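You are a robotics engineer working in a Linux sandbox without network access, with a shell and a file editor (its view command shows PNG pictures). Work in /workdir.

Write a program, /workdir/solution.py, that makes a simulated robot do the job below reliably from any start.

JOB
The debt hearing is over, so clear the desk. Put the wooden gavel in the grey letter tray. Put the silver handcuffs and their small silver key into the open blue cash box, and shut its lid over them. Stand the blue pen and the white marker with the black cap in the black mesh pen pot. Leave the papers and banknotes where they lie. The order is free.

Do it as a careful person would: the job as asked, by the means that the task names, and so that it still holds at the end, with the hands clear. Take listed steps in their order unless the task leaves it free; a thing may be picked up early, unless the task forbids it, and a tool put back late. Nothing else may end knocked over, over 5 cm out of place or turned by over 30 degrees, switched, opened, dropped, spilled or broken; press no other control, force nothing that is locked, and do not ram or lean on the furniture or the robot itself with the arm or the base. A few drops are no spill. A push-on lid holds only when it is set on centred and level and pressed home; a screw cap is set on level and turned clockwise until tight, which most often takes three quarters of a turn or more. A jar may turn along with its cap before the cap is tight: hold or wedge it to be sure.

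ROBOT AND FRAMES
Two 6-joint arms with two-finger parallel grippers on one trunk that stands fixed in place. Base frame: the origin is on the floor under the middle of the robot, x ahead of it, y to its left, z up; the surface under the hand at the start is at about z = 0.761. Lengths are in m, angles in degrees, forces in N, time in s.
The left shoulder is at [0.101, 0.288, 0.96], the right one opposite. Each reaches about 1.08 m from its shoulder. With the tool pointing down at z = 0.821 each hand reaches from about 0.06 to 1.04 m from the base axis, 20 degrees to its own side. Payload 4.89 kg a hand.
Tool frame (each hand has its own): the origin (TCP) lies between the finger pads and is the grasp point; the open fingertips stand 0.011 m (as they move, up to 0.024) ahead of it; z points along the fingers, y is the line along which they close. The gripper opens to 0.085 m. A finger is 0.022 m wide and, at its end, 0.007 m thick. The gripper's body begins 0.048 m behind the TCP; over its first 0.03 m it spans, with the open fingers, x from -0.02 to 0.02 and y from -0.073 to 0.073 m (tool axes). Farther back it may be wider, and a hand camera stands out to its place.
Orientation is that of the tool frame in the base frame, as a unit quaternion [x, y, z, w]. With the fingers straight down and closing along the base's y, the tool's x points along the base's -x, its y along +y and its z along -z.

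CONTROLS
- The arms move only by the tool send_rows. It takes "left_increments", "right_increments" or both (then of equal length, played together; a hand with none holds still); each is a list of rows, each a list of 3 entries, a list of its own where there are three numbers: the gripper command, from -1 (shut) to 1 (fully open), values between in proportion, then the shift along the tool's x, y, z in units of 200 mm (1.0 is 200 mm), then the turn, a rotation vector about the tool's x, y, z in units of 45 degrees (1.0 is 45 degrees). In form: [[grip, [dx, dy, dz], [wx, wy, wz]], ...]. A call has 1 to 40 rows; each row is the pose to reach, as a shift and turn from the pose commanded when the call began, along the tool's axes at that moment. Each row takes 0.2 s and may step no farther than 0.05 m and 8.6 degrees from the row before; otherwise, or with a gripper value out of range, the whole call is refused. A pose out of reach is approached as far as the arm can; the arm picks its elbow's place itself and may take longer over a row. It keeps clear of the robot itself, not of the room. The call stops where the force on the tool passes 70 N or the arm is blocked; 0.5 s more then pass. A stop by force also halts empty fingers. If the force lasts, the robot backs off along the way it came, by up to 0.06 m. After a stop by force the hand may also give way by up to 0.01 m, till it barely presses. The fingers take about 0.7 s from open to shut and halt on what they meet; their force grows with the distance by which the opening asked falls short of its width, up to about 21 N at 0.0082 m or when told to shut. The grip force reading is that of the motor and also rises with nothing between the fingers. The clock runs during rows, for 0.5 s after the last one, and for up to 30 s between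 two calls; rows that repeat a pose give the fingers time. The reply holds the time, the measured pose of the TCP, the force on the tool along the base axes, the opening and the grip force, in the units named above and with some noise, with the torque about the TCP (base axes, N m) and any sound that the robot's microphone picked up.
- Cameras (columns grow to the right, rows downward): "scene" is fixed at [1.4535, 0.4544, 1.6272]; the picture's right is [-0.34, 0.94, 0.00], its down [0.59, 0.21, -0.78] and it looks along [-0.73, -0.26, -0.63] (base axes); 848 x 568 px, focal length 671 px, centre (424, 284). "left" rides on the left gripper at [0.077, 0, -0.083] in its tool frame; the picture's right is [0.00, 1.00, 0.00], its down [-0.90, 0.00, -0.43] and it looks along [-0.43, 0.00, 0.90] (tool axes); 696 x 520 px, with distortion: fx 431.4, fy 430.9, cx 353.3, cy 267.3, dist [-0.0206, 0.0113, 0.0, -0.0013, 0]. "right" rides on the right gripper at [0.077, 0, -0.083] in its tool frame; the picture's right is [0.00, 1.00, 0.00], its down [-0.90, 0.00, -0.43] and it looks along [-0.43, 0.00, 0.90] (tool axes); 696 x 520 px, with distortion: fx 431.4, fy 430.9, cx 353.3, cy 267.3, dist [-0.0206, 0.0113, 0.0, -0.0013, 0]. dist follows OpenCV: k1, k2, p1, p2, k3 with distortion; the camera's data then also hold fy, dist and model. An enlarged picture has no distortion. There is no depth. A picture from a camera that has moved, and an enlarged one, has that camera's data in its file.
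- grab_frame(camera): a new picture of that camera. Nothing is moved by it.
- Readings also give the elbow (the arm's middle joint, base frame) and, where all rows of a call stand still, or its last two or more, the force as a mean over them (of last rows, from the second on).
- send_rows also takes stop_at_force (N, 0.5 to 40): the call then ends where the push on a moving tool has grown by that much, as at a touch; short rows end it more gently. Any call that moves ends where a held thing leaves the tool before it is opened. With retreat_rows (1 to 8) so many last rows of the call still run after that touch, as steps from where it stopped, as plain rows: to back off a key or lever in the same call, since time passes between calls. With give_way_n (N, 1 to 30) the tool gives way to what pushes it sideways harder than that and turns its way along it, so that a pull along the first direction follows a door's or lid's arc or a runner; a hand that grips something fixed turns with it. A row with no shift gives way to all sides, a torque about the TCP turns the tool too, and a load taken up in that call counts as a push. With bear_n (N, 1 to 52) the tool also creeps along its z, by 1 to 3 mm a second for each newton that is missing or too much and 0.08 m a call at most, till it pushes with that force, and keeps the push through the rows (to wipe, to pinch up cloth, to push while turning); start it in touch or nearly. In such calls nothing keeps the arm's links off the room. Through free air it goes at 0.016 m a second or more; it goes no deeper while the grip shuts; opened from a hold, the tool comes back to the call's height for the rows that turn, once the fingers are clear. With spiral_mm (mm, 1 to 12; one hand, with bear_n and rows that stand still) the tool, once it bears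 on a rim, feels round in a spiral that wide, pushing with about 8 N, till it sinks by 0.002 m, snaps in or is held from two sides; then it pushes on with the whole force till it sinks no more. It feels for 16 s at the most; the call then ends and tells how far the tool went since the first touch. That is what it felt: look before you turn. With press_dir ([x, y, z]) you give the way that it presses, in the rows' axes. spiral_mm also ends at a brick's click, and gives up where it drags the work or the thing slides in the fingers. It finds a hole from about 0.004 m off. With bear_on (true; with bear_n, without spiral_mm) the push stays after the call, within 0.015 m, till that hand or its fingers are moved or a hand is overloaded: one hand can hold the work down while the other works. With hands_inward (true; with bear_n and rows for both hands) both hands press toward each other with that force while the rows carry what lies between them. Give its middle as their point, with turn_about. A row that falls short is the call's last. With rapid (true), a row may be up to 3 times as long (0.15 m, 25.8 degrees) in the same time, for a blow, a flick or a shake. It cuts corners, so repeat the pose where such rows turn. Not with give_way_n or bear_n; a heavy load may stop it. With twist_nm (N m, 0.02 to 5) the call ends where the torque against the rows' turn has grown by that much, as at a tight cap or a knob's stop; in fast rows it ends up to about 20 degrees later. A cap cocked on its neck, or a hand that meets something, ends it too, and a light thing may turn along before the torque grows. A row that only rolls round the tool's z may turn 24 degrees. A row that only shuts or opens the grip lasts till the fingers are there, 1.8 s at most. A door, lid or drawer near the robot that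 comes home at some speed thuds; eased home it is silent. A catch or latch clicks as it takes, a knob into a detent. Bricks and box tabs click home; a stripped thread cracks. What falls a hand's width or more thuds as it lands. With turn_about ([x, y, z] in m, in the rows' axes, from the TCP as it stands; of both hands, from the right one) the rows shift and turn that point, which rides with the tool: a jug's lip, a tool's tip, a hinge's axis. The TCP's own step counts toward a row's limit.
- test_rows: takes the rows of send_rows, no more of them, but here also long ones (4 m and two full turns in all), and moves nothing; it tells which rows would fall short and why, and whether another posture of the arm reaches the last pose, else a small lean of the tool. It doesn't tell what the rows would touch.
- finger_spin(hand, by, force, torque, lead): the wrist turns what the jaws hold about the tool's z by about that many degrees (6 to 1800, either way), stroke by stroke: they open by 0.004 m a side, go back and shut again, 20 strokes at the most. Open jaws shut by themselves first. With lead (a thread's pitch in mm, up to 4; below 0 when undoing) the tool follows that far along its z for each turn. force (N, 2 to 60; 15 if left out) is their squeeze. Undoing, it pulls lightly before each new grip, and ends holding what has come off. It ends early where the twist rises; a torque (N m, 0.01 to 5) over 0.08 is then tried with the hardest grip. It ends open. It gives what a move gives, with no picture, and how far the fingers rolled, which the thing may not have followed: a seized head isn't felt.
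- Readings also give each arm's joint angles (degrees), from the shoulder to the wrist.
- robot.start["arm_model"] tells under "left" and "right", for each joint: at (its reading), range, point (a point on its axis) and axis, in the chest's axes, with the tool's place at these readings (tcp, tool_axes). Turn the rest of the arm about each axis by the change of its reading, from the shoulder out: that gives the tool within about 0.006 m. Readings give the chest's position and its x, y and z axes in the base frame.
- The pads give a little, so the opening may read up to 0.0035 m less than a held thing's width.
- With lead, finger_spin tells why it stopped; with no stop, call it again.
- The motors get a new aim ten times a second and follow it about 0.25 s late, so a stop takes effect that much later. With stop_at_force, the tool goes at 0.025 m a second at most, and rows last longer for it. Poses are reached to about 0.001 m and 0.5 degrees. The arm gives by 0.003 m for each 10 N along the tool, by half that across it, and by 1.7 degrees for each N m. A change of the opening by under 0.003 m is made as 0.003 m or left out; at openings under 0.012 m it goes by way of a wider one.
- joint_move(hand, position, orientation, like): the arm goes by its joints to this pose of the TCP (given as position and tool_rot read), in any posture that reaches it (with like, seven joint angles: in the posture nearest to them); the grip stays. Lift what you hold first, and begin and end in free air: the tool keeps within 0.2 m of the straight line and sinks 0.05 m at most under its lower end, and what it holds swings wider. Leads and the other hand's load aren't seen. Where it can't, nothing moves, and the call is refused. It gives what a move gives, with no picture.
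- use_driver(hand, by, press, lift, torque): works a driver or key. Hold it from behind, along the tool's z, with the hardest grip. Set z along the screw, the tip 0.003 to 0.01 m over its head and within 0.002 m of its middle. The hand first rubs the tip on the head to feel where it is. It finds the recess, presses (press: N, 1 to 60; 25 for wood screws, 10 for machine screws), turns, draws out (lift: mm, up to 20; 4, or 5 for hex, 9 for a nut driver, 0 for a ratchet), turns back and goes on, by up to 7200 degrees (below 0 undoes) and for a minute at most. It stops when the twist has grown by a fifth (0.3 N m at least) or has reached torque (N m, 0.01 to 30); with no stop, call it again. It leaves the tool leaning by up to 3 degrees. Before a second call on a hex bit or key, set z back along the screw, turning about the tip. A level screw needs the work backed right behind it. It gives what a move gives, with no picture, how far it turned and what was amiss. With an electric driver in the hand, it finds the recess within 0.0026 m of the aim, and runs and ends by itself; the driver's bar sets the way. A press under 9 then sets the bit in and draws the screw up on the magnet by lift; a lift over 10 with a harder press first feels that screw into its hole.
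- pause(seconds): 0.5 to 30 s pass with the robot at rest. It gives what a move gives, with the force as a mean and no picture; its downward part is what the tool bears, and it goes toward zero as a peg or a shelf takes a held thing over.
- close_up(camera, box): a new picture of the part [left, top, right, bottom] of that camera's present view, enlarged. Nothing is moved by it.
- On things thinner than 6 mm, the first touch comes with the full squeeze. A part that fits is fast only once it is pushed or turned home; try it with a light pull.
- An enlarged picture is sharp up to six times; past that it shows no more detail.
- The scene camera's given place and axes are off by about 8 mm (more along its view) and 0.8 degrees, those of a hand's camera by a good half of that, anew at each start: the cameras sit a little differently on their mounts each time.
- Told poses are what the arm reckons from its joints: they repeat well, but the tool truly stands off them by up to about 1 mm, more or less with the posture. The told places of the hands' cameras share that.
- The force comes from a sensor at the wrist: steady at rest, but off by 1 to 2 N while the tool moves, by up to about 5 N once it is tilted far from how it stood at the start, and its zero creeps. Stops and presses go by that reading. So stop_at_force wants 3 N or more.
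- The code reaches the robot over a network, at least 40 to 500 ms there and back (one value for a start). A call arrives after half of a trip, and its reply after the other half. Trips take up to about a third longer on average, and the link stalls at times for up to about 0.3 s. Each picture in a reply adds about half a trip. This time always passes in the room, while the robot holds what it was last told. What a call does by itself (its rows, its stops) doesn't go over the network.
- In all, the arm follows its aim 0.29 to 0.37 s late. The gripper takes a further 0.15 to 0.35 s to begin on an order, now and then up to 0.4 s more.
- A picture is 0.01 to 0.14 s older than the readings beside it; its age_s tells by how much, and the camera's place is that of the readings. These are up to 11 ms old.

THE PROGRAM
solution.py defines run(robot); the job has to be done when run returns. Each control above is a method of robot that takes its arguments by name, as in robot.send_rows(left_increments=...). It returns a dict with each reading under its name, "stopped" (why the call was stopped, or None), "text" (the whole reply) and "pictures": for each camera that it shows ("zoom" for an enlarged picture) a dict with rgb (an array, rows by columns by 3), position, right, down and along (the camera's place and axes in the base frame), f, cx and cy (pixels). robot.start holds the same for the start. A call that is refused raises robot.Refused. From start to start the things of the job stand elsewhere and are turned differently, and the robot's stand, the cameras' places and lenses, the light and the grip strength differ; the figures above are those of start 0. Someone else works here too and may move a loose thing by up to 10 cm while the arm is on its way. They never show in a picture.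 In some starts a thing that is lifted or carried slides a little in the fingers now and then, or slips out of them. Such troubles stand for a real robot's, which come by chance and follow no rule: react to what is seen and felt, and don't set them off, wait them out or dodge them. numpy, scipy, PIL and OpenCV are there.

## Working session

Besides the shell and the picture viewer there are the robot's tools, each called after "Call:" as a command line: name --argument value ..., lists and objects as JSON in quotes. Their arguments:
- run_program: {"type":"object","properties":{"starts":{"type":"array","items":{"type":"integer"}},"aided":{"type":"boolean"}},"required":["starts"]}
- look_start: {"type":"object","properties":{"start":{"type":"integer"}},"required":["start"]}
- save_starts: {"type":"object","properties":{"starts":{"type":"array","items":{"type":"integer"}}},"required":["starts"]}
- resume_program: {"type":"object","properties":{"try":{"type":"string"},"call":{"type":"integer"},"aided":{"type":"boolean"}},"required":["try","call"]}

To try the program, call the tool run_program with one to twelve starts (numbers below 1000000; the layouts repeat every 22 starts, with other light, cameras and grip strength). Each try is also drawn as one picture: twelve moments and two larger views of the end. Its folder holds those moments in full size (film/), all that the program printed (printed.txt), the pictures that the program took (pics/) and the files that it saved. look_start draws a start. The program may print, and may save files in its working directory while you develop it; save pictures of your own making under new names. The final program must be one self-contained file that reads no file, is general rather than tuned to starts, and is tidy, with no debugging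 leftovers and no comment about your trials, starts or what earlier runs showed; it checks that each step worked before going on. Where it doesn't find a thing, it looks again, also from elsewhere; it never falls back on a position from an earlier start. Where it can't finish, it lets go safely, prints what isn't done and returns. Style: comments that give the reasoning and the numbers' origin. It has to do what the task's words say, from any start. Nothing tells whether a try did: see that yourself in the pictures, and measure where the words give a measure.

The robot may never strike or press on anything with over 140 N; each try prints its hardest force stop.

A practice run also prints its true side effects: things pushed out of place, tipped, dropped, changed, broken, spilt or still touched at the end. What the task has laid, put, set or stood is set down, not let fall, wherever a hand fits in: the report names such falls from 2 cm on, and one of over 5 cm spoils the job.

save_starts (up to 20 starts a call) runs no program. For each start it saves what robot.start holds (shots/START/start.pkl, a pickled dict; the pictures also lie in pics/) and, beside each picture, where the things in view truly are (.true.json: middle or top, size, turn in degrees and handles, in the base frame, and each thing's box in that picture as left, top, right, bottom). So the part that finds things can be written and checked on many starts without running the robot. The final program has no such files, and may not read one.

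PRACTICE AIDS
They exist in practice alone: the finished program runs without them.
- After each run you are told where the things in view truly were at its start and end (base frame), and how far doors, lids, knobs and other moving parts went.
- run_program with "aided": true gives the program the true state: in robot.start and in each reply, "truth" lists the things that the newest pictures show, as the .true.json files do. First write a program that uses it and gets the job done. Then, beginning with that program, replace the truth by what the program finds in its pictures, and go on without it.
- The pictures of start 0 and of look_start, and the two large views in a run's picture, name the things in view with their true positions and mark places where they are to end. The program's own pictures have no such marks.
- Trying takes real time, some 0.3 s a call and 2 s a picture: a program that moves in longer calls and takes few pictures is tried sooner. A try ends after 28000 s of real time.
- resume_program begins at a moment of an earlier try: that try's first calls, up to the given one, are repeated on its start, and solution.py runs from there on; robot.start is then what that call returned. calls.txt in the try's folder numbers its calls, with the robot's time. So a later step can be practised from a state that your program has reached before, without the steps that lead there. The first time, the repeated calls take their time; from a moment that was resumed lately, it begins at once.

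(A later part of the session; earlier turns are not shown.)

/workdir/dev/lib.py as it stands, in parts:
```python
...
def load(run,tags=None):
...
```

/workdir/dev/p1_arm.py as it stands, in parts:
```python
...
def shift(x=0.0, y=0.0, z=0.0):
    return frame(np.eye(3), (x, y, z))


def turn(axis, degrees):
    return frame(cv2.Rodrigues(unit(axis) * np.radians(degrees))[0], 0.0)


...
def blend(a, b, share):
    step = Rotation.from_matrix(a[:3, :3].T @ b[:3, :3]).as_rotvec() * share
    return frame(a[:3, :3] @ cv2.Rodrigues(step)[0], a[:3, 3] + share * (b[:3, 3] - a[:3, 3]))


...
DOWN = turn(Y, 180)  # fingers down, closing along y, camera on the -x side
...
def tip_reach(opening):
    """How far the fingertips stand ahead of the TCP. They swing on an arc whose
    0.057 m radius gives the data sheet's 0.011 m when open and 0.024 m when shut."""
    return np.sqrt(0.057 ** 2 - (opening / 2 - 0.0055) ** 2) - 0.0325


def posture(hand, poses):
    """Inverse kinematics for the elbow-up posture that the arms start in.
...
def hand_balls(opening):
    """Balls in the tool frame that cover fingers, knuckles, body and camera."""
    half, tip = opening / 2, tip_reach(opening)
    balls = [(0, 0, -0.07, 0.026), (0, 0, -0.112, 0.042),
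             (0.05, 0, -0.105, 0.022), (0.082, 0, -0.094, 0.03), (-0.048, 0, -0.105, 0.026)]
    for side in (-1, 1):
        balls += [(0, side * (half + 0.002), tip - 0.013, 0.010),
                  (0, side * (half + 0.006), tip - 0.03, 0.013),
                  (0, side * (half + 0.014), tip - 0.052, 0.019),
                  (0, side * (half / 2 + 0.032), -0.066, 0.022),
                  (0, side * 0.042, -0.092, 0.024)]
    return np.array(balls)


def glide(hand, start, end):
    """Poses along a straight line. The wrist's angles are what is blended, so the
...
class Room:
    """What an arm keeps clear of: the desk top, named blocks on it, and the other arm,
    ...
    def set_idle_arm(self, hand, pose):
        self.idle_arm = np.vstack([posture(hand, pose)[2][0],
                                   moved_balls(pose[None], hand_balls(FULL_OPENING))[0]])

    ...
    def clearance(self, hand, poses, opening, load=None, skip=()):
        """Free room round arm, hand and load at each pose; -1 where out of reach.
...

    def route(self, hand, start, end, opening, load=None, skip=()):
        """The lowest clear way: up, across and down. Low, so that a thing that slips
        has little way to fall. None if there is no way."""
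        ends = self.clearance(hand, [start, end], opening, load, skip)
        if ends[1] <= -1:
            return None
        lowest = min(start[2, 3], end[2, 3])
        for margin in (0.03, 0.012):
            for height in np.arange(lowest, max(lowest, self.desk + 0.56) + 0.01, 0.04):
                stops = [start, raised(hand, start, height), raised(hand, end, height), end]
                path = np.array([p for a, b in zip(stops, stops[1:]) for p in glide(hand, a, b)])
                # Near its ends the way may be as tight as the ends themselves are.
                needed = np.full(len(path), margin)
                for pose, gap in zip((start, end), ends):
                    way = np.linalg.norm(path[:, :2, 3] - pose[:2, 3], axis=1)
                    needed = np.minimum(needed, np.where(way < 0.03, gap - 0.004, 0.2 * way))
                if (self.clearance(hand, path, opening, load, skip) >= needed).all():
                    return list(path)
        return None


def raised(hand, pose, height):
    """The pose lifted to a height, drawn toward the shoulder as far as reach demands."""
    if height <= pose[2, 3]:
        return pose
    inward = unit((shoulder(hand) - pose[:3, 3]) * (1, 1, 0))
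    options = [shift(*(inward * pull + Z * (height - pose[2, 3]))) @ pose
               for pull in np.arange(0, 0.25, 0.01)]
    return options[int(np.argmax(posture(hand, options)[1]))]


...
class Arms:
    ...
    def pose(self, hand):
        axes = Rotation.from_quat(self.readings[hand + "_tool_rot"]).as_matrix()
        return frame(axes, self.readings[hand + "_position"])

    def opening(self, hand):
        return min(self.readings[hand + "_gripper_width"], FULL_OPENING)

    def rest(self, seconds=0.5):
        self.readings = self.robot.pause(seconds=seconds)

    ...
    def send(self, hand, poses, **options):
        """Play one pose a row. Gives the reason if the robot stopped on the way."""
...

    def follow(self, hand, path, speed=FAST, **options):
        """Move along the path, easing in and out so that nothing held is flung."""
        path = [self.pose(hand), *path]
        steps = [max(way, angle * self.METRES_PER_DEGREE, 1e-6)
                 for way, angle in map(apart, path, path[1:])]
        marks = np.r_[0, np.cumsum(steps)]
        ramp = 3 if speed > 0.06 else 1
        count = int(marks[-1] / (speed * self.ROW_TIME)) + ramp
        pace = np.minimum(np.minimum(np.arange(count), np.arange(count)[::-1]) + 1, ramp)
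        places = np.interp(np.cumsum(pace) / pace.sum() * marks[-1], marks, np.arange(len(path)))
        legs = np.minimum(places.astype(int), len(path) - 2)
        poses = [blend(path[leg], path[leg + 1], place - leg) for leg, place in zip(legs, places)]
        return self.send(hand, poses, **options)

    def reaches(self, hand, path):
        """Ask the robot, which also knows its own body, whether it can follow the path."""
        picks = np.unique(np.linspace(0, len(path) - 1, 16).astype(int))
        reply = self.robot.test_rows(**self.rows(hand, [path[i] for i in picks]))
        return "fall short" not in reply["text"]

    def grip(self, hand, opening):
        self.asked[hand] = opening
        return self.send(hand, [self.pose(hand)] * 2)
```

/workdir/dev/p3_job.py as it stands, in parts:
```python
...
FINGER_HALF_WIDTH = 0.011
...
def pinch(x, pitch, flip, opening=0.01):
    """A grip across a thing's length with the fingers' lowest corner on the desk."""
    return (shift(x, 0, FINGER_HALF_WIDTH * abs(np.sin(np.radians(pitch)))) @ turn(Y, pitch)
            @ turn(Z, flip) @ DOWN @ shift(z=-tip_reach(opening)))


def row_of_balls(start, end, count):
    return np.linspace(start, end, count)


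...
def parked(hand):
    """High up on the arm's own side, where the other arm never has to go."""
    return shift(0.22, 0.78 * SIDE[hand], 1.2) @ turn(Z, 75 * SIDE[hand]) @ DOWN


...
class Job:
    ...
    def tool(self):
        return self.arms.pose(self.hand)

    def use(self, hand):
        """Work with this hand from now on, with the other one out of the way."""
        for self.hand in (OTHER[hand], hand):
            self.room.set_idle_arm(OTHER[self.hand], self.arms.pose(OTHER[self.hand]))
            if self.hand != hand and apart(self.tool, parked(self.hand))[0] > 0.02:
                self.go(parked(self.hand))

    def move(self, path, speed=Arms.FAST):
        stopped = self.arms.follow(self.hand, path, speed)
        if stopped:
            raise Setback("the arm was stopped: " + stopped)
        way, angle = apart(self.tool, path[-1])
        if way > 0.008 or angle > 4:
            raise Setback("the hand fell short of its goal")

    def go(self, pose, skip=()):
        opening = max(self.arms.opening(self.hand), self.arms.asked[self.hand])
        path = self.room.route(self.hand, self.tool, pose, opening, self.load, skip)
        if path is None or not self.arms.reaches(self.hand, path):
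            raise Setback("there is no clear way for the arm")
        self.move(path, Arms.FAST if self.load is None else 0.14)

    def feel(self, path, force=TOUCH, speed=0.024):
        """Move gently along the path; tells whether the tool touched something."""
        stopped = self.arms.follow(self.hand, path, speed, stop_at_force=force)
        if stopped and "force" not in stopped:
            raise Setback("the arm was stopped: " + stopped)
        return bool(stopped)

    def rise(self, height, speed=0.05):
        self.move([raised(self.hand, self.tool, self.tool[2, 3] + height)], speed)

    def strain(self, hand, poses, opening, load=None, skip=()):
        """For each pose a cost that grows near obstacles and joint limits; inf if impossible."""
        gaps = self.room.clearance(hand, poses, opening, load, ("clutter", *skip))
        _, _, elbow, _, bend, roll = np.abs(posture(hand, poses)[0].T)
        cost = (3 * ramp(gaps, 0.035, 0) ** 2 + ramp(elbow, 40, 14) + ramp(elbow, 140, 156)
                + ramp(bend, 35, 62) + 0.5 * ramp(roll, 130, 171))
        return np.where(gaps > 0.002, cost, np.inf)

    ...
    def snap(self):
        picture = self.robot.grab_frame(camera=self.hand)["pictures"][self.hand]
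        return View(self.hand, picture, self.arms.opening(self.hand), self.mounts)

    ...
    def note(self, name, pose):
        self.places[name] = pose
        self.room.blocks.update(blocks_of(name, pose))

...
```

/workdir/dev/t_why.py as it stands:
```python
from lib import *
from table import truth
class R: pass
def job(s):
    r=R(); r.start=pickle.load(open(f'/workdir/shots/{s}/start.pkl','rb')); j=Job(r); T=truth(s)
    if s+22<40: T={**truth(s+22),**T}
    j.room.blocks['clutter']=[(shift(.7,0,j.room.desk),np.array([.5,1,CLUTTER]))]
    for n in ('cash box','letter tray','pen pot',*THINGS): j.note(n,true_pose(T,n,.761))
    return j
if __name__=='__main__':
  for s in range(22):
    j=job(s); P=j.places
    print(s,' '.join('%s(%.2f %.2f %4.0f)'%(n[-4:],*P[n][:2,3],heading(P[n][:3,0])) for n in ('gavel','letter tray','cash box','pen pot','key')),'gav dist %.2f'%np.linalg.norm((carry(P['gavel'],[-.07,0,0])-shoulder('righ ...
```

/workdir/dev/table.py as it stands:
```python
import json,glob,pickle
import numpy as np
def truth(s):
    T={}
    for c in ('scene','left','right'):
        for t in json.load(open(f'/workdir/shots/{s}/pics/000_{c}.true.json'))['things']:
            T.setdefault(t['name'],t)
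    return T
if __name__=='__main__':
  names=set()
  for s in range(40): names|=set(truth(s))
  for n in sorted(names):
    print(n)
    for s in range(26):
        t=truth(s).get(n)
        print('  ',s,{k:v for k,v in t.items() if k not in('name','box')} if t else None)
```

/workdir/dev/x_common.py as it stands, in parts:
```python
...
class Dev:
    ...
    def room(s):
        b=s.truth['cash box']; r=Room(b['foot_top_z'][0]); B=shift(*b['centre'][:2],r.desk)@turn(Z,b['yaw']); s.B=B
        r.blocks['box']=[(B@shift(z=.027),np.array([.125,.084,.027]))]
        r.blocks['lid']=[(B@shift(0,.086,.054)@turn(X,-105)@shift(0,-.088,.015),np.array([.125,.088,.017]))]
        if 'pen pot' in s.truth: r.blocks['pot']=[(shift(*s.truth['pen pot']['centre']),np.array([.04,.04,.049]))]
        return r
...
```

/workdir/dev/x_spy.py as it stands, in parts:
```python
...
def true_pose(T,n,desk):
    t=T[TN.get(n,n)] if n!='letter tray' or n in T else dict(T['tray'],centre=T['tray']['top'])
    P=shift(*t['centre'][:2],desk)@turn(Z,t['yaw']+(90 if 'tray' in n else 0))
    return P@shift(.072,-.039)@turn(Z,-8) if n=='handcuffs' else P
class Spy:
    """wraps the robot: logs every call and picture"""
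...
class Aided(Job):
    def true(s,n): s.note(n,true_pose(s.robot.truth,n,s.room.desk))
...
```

View /workdir/dev/m1.png

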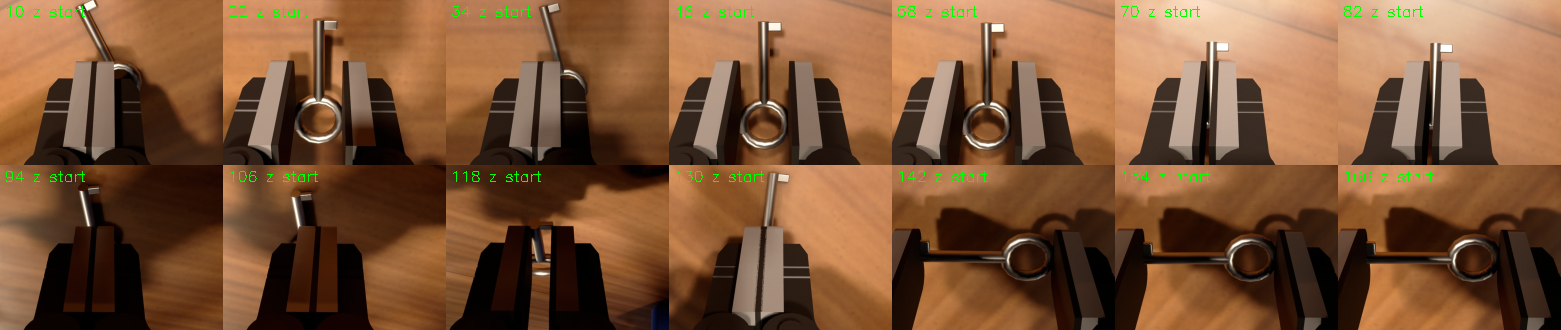

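```bash
cd /workdir/dev && python3 - <<'EOF'
s=open('p3_job.py').read()
a=s.index('    return (shift(x, 0, FINGER_HALF_WIDTH'); b=s.index('def row_of_balls')
s=s[:a]+'''    return (shift(x) @ turn(Y, pitch) @ shift(-np.sign(pitch) * FINGER_HALF_WIDTH) @ turn(Z, flip)
            @ DOWN @ shift(z=-tip_reach(opening)))


'''+s[b:]
open('p3_job.py','w').write(s)
EOF
cat > x5.py <<'EOF'
def run(robot):
    r=Spy(robot); j=Aided(r); j.room.desk=r.truth['cash box']['foot_top_z'][0]; a=j.arms
    for n in ('cash box','letter tray','pen pot','key'): j.true(n)
    j.use('left'); h='left'
    for x,yaw,pitch,op,lift,ask in [(-.002,0,20,.02,0,[0]),(-.002,4,20,.02,.0005,[0]),(-.002,0,20,.02,0,[.002]),(-.004,0,32,.02,0,[0]),(-.004,-6,32,.02,.0005,[0]),(-.007,6,32,.02,0,[0]),(-.004,0,32,.02,.001,[0]),(-.006,0,45,.02,0,[0]),(-.011,0,-22,.02,0,[0]),(-.011,5,-22,.02,.0005,[0]),(.013,0,0,.026,0,[.018,.0149]),(.013,0,0,.026,0,[.0172,.014,0]),(.013,20,0,.03,0,[.018,.0149,0]),(0,90,0,.05,.001,[.043,.0399]),(0,90,0,.05,.001,[.043,.0399,0])]:
      try:
        j.true('key'); K=j.places['key']@shift(x)@turn(Z,yaw)
        G=[K@pinch(0,pitch,f) for f in (0,180)]; at=G[int(np.argmin(j.strain(h,G,op)))]
        a.asked[h]=op; j.go(shift(z=.012)@at); j.feel([shift(z=-.01)@at],speed=.008); z0=j.tool[2,3]-at[2,3]
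        if lift: j.move([shift(z=lift)@j.tool],.02)
        w=[]
        for k in ask: a.grip(h,k); w.append(a.opening(h))
        f=r.last['left_ft_force'][2]; z1=j.tool[2,3]-at[2,3]; g=r.last['left_grasp_force']
        st=a.follow(h,[shift(z=.02)@j.tool],.03); a.rest(3); j.snap(); t=r.truth['handcuff key']; w2=a.opening(h)
        a.follow(h,[shift(z=.001+z1)@at],.03); a.grip(h,op); j.rise(.05); j.snap()
        print(x,yaw,pitch,lift,'z %.1f %.1f'%(z0*1e3,z1*1e3),'w',w,w2,'f',f,g,'up',round(t['centre'][2]-j.room.desk,3),t['tilt'],'STUCK' if r.truth['handcuff key']['centre'][2]>j.room.desk+.01 else '')
      except Setback as e: print(str(e)[:80]); a.grip(h,op); j.rise(.05); j.snap()
EOF
cat p1_arm.py p2a_view.py p2b_find.py p3_job.py x_spy.py x5.py > ../solution.py
```

```text
(no output)
```

Call:
run_program --starts '[10,12]' --aided true

```text
start 10: the program ran to its end; ended at 263 s after 166 calls; force stops 0; side effects: pen pot tipped; pen pot was pushed out of place; picture: runs/010_start10/film.png
truly, at the start (base frame, m): gavel middle [0.931, -0.057, 0.789], turned -117.0 degrees; tray top [0.426, -0.524, 0.769], turned 105.0 degrees; handcuffs middle [0.826, 0.031, 0.77], turned -94.0 degrees; cash box middle [0.513, 0.44, 0.792], turned -121.0 degrees; handcuff key middle [0.35, -0.096, 0.767], turned -152.0 degrees; cash box lid middle [0.625, 0.374, 0.899], turned to 105.0 degrees (shut 0.0, open 105.0); pen middle [0.723, -0.366, 0.77], turned -32.0 degrees; pen pot middle [0.431, 0.001, 0.814], turned 38.0 degrees; marker pen middle [0.725, -0.274, 0.774], turned -168.0 degrees
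truly, at the end (base frame, m): gavel middle [0.931, -0.057, 0.789], turned -117.0 degrees; tray top [0.426, -0.524, 0.769], turned 105.0 degrees; handcuffs middle [0.826, 0.031, 0.77], turned -94.0 degrees; cash box middle [0.513, 0.44, 0.792], turned -121.0 degrees; handcuff key middle [0.36, -0.113, 0.767], turned -151.0 degrees; cash box lid middle [0.625, 0.374, 0.899], turned to 105.0 degrees (shut 0.0, open 105.0); pen middle [0.723, -0.366, 0.77], turned -32.0 degrees; pen pot middle [0.49, -0.123, 0.805], turned -69.0 degrees; marker pen middle [0.725, -0.274, 0.774], turned -168.0 degrees; letter tray middle [0.426, -0.524, 0.798], turned 105.0 degrees; signed letter middle [0.776, -0.096, 0.766], its own corners [[0.751, 0.03, 0.766], [0.649, -0.077, 0.765], [0.802, -0.222, 0.765], [0.903, -0.114, 0.766]], 100% lying open
truly, parts that move: cash box lid turns from 0 (shut) to 105 (open) degrees: 105 at the start, 105 to 105 on the way, 105 at the end; chain link turns from 0 (shut) to 100 (open) degrees: 1.8 at the start, 1.8 to 1.8 on the way, 1.8 at the end; chain link turns from 0 (shut) to 100 (open) degrees: -2 at the start, -2 to -2 on the way, -2 at the end; chain swivel turns from 0 (shut) to 100 (open) degrees: 2.2 at the start, 2.2 to 2.2 on the way, 2.2 at the end; chain link turns from 0 (shut) to 100 (open) degrees: 2.7 at the start, 2.7 to 2.7 on the way, 2.7 at the end; chain swivel turns from 0 (shut) to 180 (open) degrees: -5.5 at the start, -5.5 to -5.5 on the way, -5.5 at the end; chain link turns from 0 (shut) to 100 (open) degrees: 1.8 at the start, 1.8 to 1.8 on the way, 1.8 at the end
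-0.002 0 20 0 z -0.5 -0.4 w [0.0036] 0.0036 f -1.1 17.3 up 0.022 0 
-0.002 4 20 0.0005 z -0.2 -0.2 w [0.0036] 0.0036 f -1.3 17.8 up 0.023 1 
-0.002 0 20 0 z -0.4 -0.3 w [0.0036] 0.0036 f -1.2 4.9 up 0.022 2 
there is no clear way for the arm
there is no clear way for the arm
-0.007 6 32 0 z -0.3 -0.1 w [0.0036] 0.0036 f -1.3 17.3 up 0.022 0 
-0.004 0 32 0.001 z -0.5 2.4 w [0.0] 0.0 f 2.0 11.6 up 0.002 2 
-0.006 0 45 0 z -0.4 -0.3 w [0.0036] 0.0036 f -2.1 17.1 up 0.022 1 
-0.011 0 -22 0 z -0.2 -0.1 w [0.0036] 0.0036 f 0.2 17.8 up 0.022 2 
-0.011 5 -22 0.0005 z -0.3 -0.2 w [0.0036] 0.0036 f 0.8 17.5 up 0.022 0 
0.013 0 0 0 z -0.7 -0.3 w [0.018, 0.016] 0.016 f -0.3 1.8 up 0.021 1 
0.013 0 0 0 z -0.8 -0.4 w [0.0172, 0.016, 0.016] 0.0 f 2.2 21.0 up 0.002 2 
0.013 20 0 0 z -0.9 -0.4 w [0.018, 0.0172, 0.0172] 0.0 f 2.2 18.0 up 0.002 2 
0 90 0 0.001 z -3.6 -2.2 w [0.0432, 0.0412] 0.0412 f 0.3 1.7 up 0.021 2 
0 90 0 0.001 z -3.5 -2.1 w [0.0428, 0.0408, 0.0408] 0.0408 f 0.0 20.8 up 0.022 2

start 12: the program ran to its end; ended at 299 s after 181 calls; force stops 0; side effects: none; picture: runs/010_start12/film.png
truly, at the start (base frame, m): gavel middle [0.996, -0.125, 0.781], turned -114.0 degrees; tray top [0.483, -0.586, 0.761], turned 144.0 degrees; handcuffs middle [0.886, -0.043, 0.762], turned -91.0 degrees; cash box middle [0.566, 0.367, 0.784], turned -105.0 degrees; handcuff key middle [0.524, 0.102, 0.759], turned -28.0 degrees; cash box lid middle [0.691, 0.333, 0.891], turned to 105.0 degrees (shut 0.0, open 105.0); pen middle [0.793, -0.459, 0.762], turned -18.0 degrees; pen pot middle [0.575, -0.164, 0.806], turned -89.0 degrees; marker pen middle [0.87, -0.325, 0.766], turned 3.0 degrees
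truly, at the end (base frame, m): gavel middle [0.996, -0.125, 0.781], turned -114.0 degrees; tray top [0.483, -0.586, 0.761], turned 144.0 degrees; handcuffs middle [0.886, -0.043, 0.762], turned -91.0 degrees; cash box middle [0.566, 0.367, 0.784], turned -105.0 degrees; handcuff key middle [0.52, 0.099, 0.759], turned -15.0 degrees; cash box lid middle [0.691, 0.333, 0.891], turned to 105.0 degrees (shut 0.0, open 105.0); pen middle [0.793, -0.459, 0.762], turned -18.0 degrees; pen pot middle [0.575, -0.164, 0.806], turned -89.0 degrees; marker pen middle [0.87, -0.325, 0.766], turned 3.0 degrees; highlighter middle [0.822, 0.206, 0.766], turned -16.0 degrees; banknote middle [0.886, 0.033, 0.759], its own corners [[0.866, 0.115, 0.758], [0.84, -0.038, 0.759], [0.905, -0.05, 0.76], [0.931, 0.104, 0.76]], 100% lying open; banknote middle [0.897, 0.037, 0.759], its own corners [[0.888, 0.121, 0.758], [0.843, -0.029, 0.759], [0.906, -0.047, 0.76], [0.951, 0.102, 0.759]], 100% lying open; chain link middle [0.852, -0.093, 0.761], turned to 2.7 degrees (shut 0.0, open 100.0); banknote middle [0.901, 0.043, 0.76], its own corners [[0.903, 0.128, 0.758], [0.838, -0.013, 0.758], [0.898, -0.041, 0.76], [0.963, 0.1, 0.758]], 100% lying open; banknote middle [0.9, 0.028, 0.759], its own corners [[0.875, 0.109, 0.758], [0.859, -0.046, 0.758], [0.925, -0.053, 0.759], [0.94, 0.103, 0.76]], 100% lying open; chain link middle [0.847, -0.115, 0.761], turned to -2.0 degrees (shut 0.0, open 100.0)
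truly, parts that move: cash box lid turns from 0 (shut) to 105 (open) degrees: 105 at the start, 105 to 105 on the way, 105 at the end; chain link turns from 0 (shut) to 100 (open) degrees: 2.7 at the start, 2.7 to 2.7 on the way, 2.7 at the end; chain link turns from 0 (shut) to 100 (open) degrees: -2 at the start, -2 to -2 on the way, -2 at the end; chain swivel turns from 0 (shut) to 180 (open) degrees: -5.5 at the start, -5.5 to -5.5 on the way, -5.5 at the end; chain link turns from 0 (shut) to 100 (open) degrees: 2.7 at the start, 2.7 to 2.7 on the way, 2.7 at the end
-0.002 0 20 0 z 0.3 0.4 w [0.0036] 0.0036 f 0.7 37.7 up 0.022 0 
-0.002 4 20 0.0005 z 0.3 0.5 w [0.0032] 0.0032 f 0.4 37.8 up 0.022 1 
-0.002 0 20 0 z 0.4 0.4 w [0.0036] 0.0036 f 0.6 38.0 up 0.022 0 
-0.004 0 32 0 z 0.4 0.4 w [0.0036] 0.0036 f 0.7 37.8 up 0.022 2 
-0.004 -6 32 0.0005 z 0.3 0.4 w [0.0036] 0.0036 f 0.9 37.6 up 0.022 2 
-0.007 6 32 0 z 0.3 0.5 w [0.0036] 0.0036 f 1.3 37.9 up 0.022 1 
-0.004 0 32 0.001 z 0.5 3.1 w [0.0] 0.0 f 5.4 33.0 up 0.002 2 
-0.006 0 45 0 z 0.5 0.5 w [0.0036] 0.0036 f 1.0 37.8 up 0.022 2 
-0.011 0 -22 0 z 0.4 0.4 w [0.0036] 0.0036 f 0.0 38.0 up 0.022 2 
-0.011 5 -22 0.0005 z 0.4 0.5 w [0.0036] 0.0036 f 0.6 38.0 up 0.023 2 
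0.013 0 0 0 z -0.2 0.3 w [0.018, 0.016] 0.016 f 0.5 3.6 up 0.022 2 
0.013 0 0 0 z -0.1 0.3 w [0.0168, 0.016, 0.016] 0.016 f 0.2 42.5 up 0.021 1 
0.013 20 0 0 z -0.2 0.5 w [0.018, 0.0172, 0.0172] 0.0028 f 6.2 42.5 up 0.002 2 
0 90 0 0.001 z -2.8 -1.5 w [0.0428, 0.0408] 0.0408 f 0.8 3.4 up 0.021 2 
0 90 0 0.001 z -2.9 -1.4 w [0.0428, 0.0412, 0.0408] 0.0408 f 0.6 39.5 up 0.021 2
```

```bash
cd /workdir/dev
grep -n -B7 "truth pen pot" ../runs/010_start10/trace.txt | cut -c1-130 | head -22; python3 - <<'EOF'
from t_why import *
j=job(10); j.room.desk=.765; j.room.set_idle_arm('right',parked('right'))
K=j.places['key']
for x,yaw,p in [(-.002,0,20),(-.002,4,20),(-.004,0,32),(-.007,6,32),(-.006,0,45)]:
    G=[K@shift(x)@turn(Z,yaw)@pinch(0,p,f) for f in (0,180)]
    print(p,j.room.clearance('left',G,.02,skip=('clutter',)).round(3),posture('left',G)[0][:,5].round())
EOF
```

```text
1-2 start r t4 [0.2198, -0.7794, 1.2002] w 0.0852 F [0.8, -0.1, 0.2]   
2-4 start l t8 [0.3538, -0.0938, 0.8036] w 0.0196 F [0.7, 0.0, -1.4]   
3:4 start   truth pen pot [0.467, -0.063, 0.805] -69.0 90 
4-5 start l t11 [0.3543, -0.0943, 0.7913] w 0.0196 F [0.1, -0.6, -0.8] 4.0 stopped in row 10 (left hand): the force on the tool ch
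5:5 start   truth pen pot [0.49, -0.123, 0.805] -69.0 90 
20 [0.03 0.03] [ 97. -83.]
20 [0.029 0.03 ] [ 93. -87.]
32 [0.026 0.026] [ 92. -88.]
32 [0.026 0.026] [ 86. -94.]
45 [ 0.003 -0.   ] [ 86. -94.]
```

```bash
cd /workdir/dev && python3 - <<'EOF'
from t_why import *
j=job(10); j.room=Room(.765); T=j.robot.start; j.room.set_idle_arm('right',parked('right'))
L,_=load('010_start10'); T=L[0]['truth']; print(T['pen pot'])
for n in ('cash box','letter tray','pen pot','key'): j.note(n,true_pose(T,n,.765))
K=j.places['key']; G=[K@shift(-.002)@pinch(0,20,f) for f in (0,180)]; at=G[int(np.argmin(j.strain('left',G,.02)))]
P=np.array(j.room.route('left',j.arms.pose('left'),shift(z=.012)@at,.085))
print(np.c_[P[:,:3,3],j.room.clearance('left',P,.085),j.room.clearance('left',P,.02)][-14:].round(3))
EOF
ls ../runs/010_start10/film
```

```text
{'name': 'pen pot', 'centre': [0.431, 0.001, 0.814], 'size': [0.08, 0.08, 0.098], 'yaw': 38.0, 'tilt': 0, 'foot_top_z': [0.765, 0.863]}
[[ 0.436  0.089  1.02   0.145  0.139]
 [ 0.429  0.074  1.002  0.127  0.118]
 [ 0.423  0.059  0.984  0.108  0.099]
 [ 0.416  0.044  0.966  0.09   0.081]
 [ 0.409  0.028  0.948  0.073  0.063]
 [ 0.402  0.013  0.93   0.055  0.045]
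 [ 0.395 -0.002  0.912  0.037  0.027]
 [ 0.388 -0.018  0.894  0.026  0.011]
 [ 0.381 -0.033  0.876  0.021  0.006]
 [ 0.374 -0.048  0.858  0.021  0.021]
 [ 0.367 -0.064  0.84   0.034  0.036]
 [ 0.36  -0.079  0.822  0.049  0.051]
 [ 0.353 -0.094  0.804  0.058  0.046]
 [ 0.353 -0.094  0.804  0.058  0.046]]
00_0s.png
01_19s.png
02_35s.png
03_55s.png
04_74s.png
05_90s.png
06_113s.png
07_135s.png
08_164s.png
09_195s.png
10_229s.png
11_263s.png
```

```bash
cd /workdir/dev && python3 - <<'EOF'
s=open('p1_arm.py').read()
s=s.replace('''        balls += [(0, side * (half + 0.002), tip - 0.013, 0.010),
                  (0, side * (half + 0.006), tip - 0.03, 0.013),''','''        balls += [(-0.006, side * (half + 0.0035), tip - 0.005, 0.007),
                  (0.006, side * (half + 0.0035), tip - 0.005, 0.007),
                  (0, side * (half + 0.004), tip - 0.018, 0.012),
                  (0, side * (half + 0.006), tip - 0.033, 0.013),''')
a=s.index('    def route('); b=s.index('def raised(')
s=s[:a]+'''    def route(self, hand, start, end, opening, load=None, skip=()):
        """The legs of the lowest clear way: up, across and down. Low, so that a thing that
        slips has little way to fall. None if there is no way."""
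        ends = self.clearance(hand, [start, end], opening, load, skip)
        if ends[1] <= -1:
            return None
        lowest = min(start[2, 3], end[2, 3])
        for margin in (0.035, 0.018):
            for height in np.arange(lowest, max(lowest, self.desk + 0.56) + 0.01, 0.03):
                stops = [start, raised(hand, start, height), raised(hand, end, height), end]
                legs = [glide(hand, a, b) for a, b in zip(stops, stops[1:]) if a is not b]
                path = np.concatenate(legs)
                # Straight above its ends the way may be as tight as the ends themselves are.
                needed = np.full(len(path), margin)
                for pose, gap in zip((start, end), ends):
                    way = np.linalg.norm(path[:, :2, 3] - pose[:2, 3], axis=1)
                    way += 0.1 * np.linalg.norm(path[:, :3, :3] - pose[:3, :3], axis=(1, 2))
                    needed = np.minimum(needed, np.where(way < 0.015, gap - 0.003, max(gap, 0) + 0.2 * way))
                if (self.clearance(hand, path, opening, load, skip) >= needed).all():
                    return legs
        return None


'''+s[b:]
a=s.index('    def follow('); b=s.index('    def reaches(')
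s=s[:a]+'''    def paced(self, path, speed):
        """One pose a row along the path, easing in and out so that nothing held is flung."""
        steps = [max(way, angle * self.METRES_PER_DEGREE, 1e-6)
                 for way, angle in map(apart, path, path[1:])]
        marks = np.r_[0, np.cumsum(steps)]
        ease = 3 if speed > 0.06 else 1
        count = int(marks[-1] / (speed * self.ROW_TIME)) + ease
        pace = np.minimum(np.minimum(np.arange(count), np.arange(count)[::-1]) + 1, ease)
        places = np.interp(np.cumsum(pace) / pace.sum() * marks[-1], marks, np.arange(len(path)))
        indices = np.minimum(places.astype(int), len(path) - 2)
        return [blend(path[i], path[i + 1], place - i) for i, place in zip(indices, places)]

    def follow(self, hand, legs, speed=FAST, **options):
        """Move along the legs, slowing between them because the lagging arm cuts corners."""
        poses = [self.pose(hand)]
        for leg in legs:
            poses += self.paced([poses[-1], *leg], speed)
        return self.send(hand, poses[1:], **options)

'''+s[b:]
open('p1_arm.py','w').write(s)
EOF
grep -n "" p3_job.py | sed -n 1,20p >/dev/null; echo ok
```

```text
ok
```

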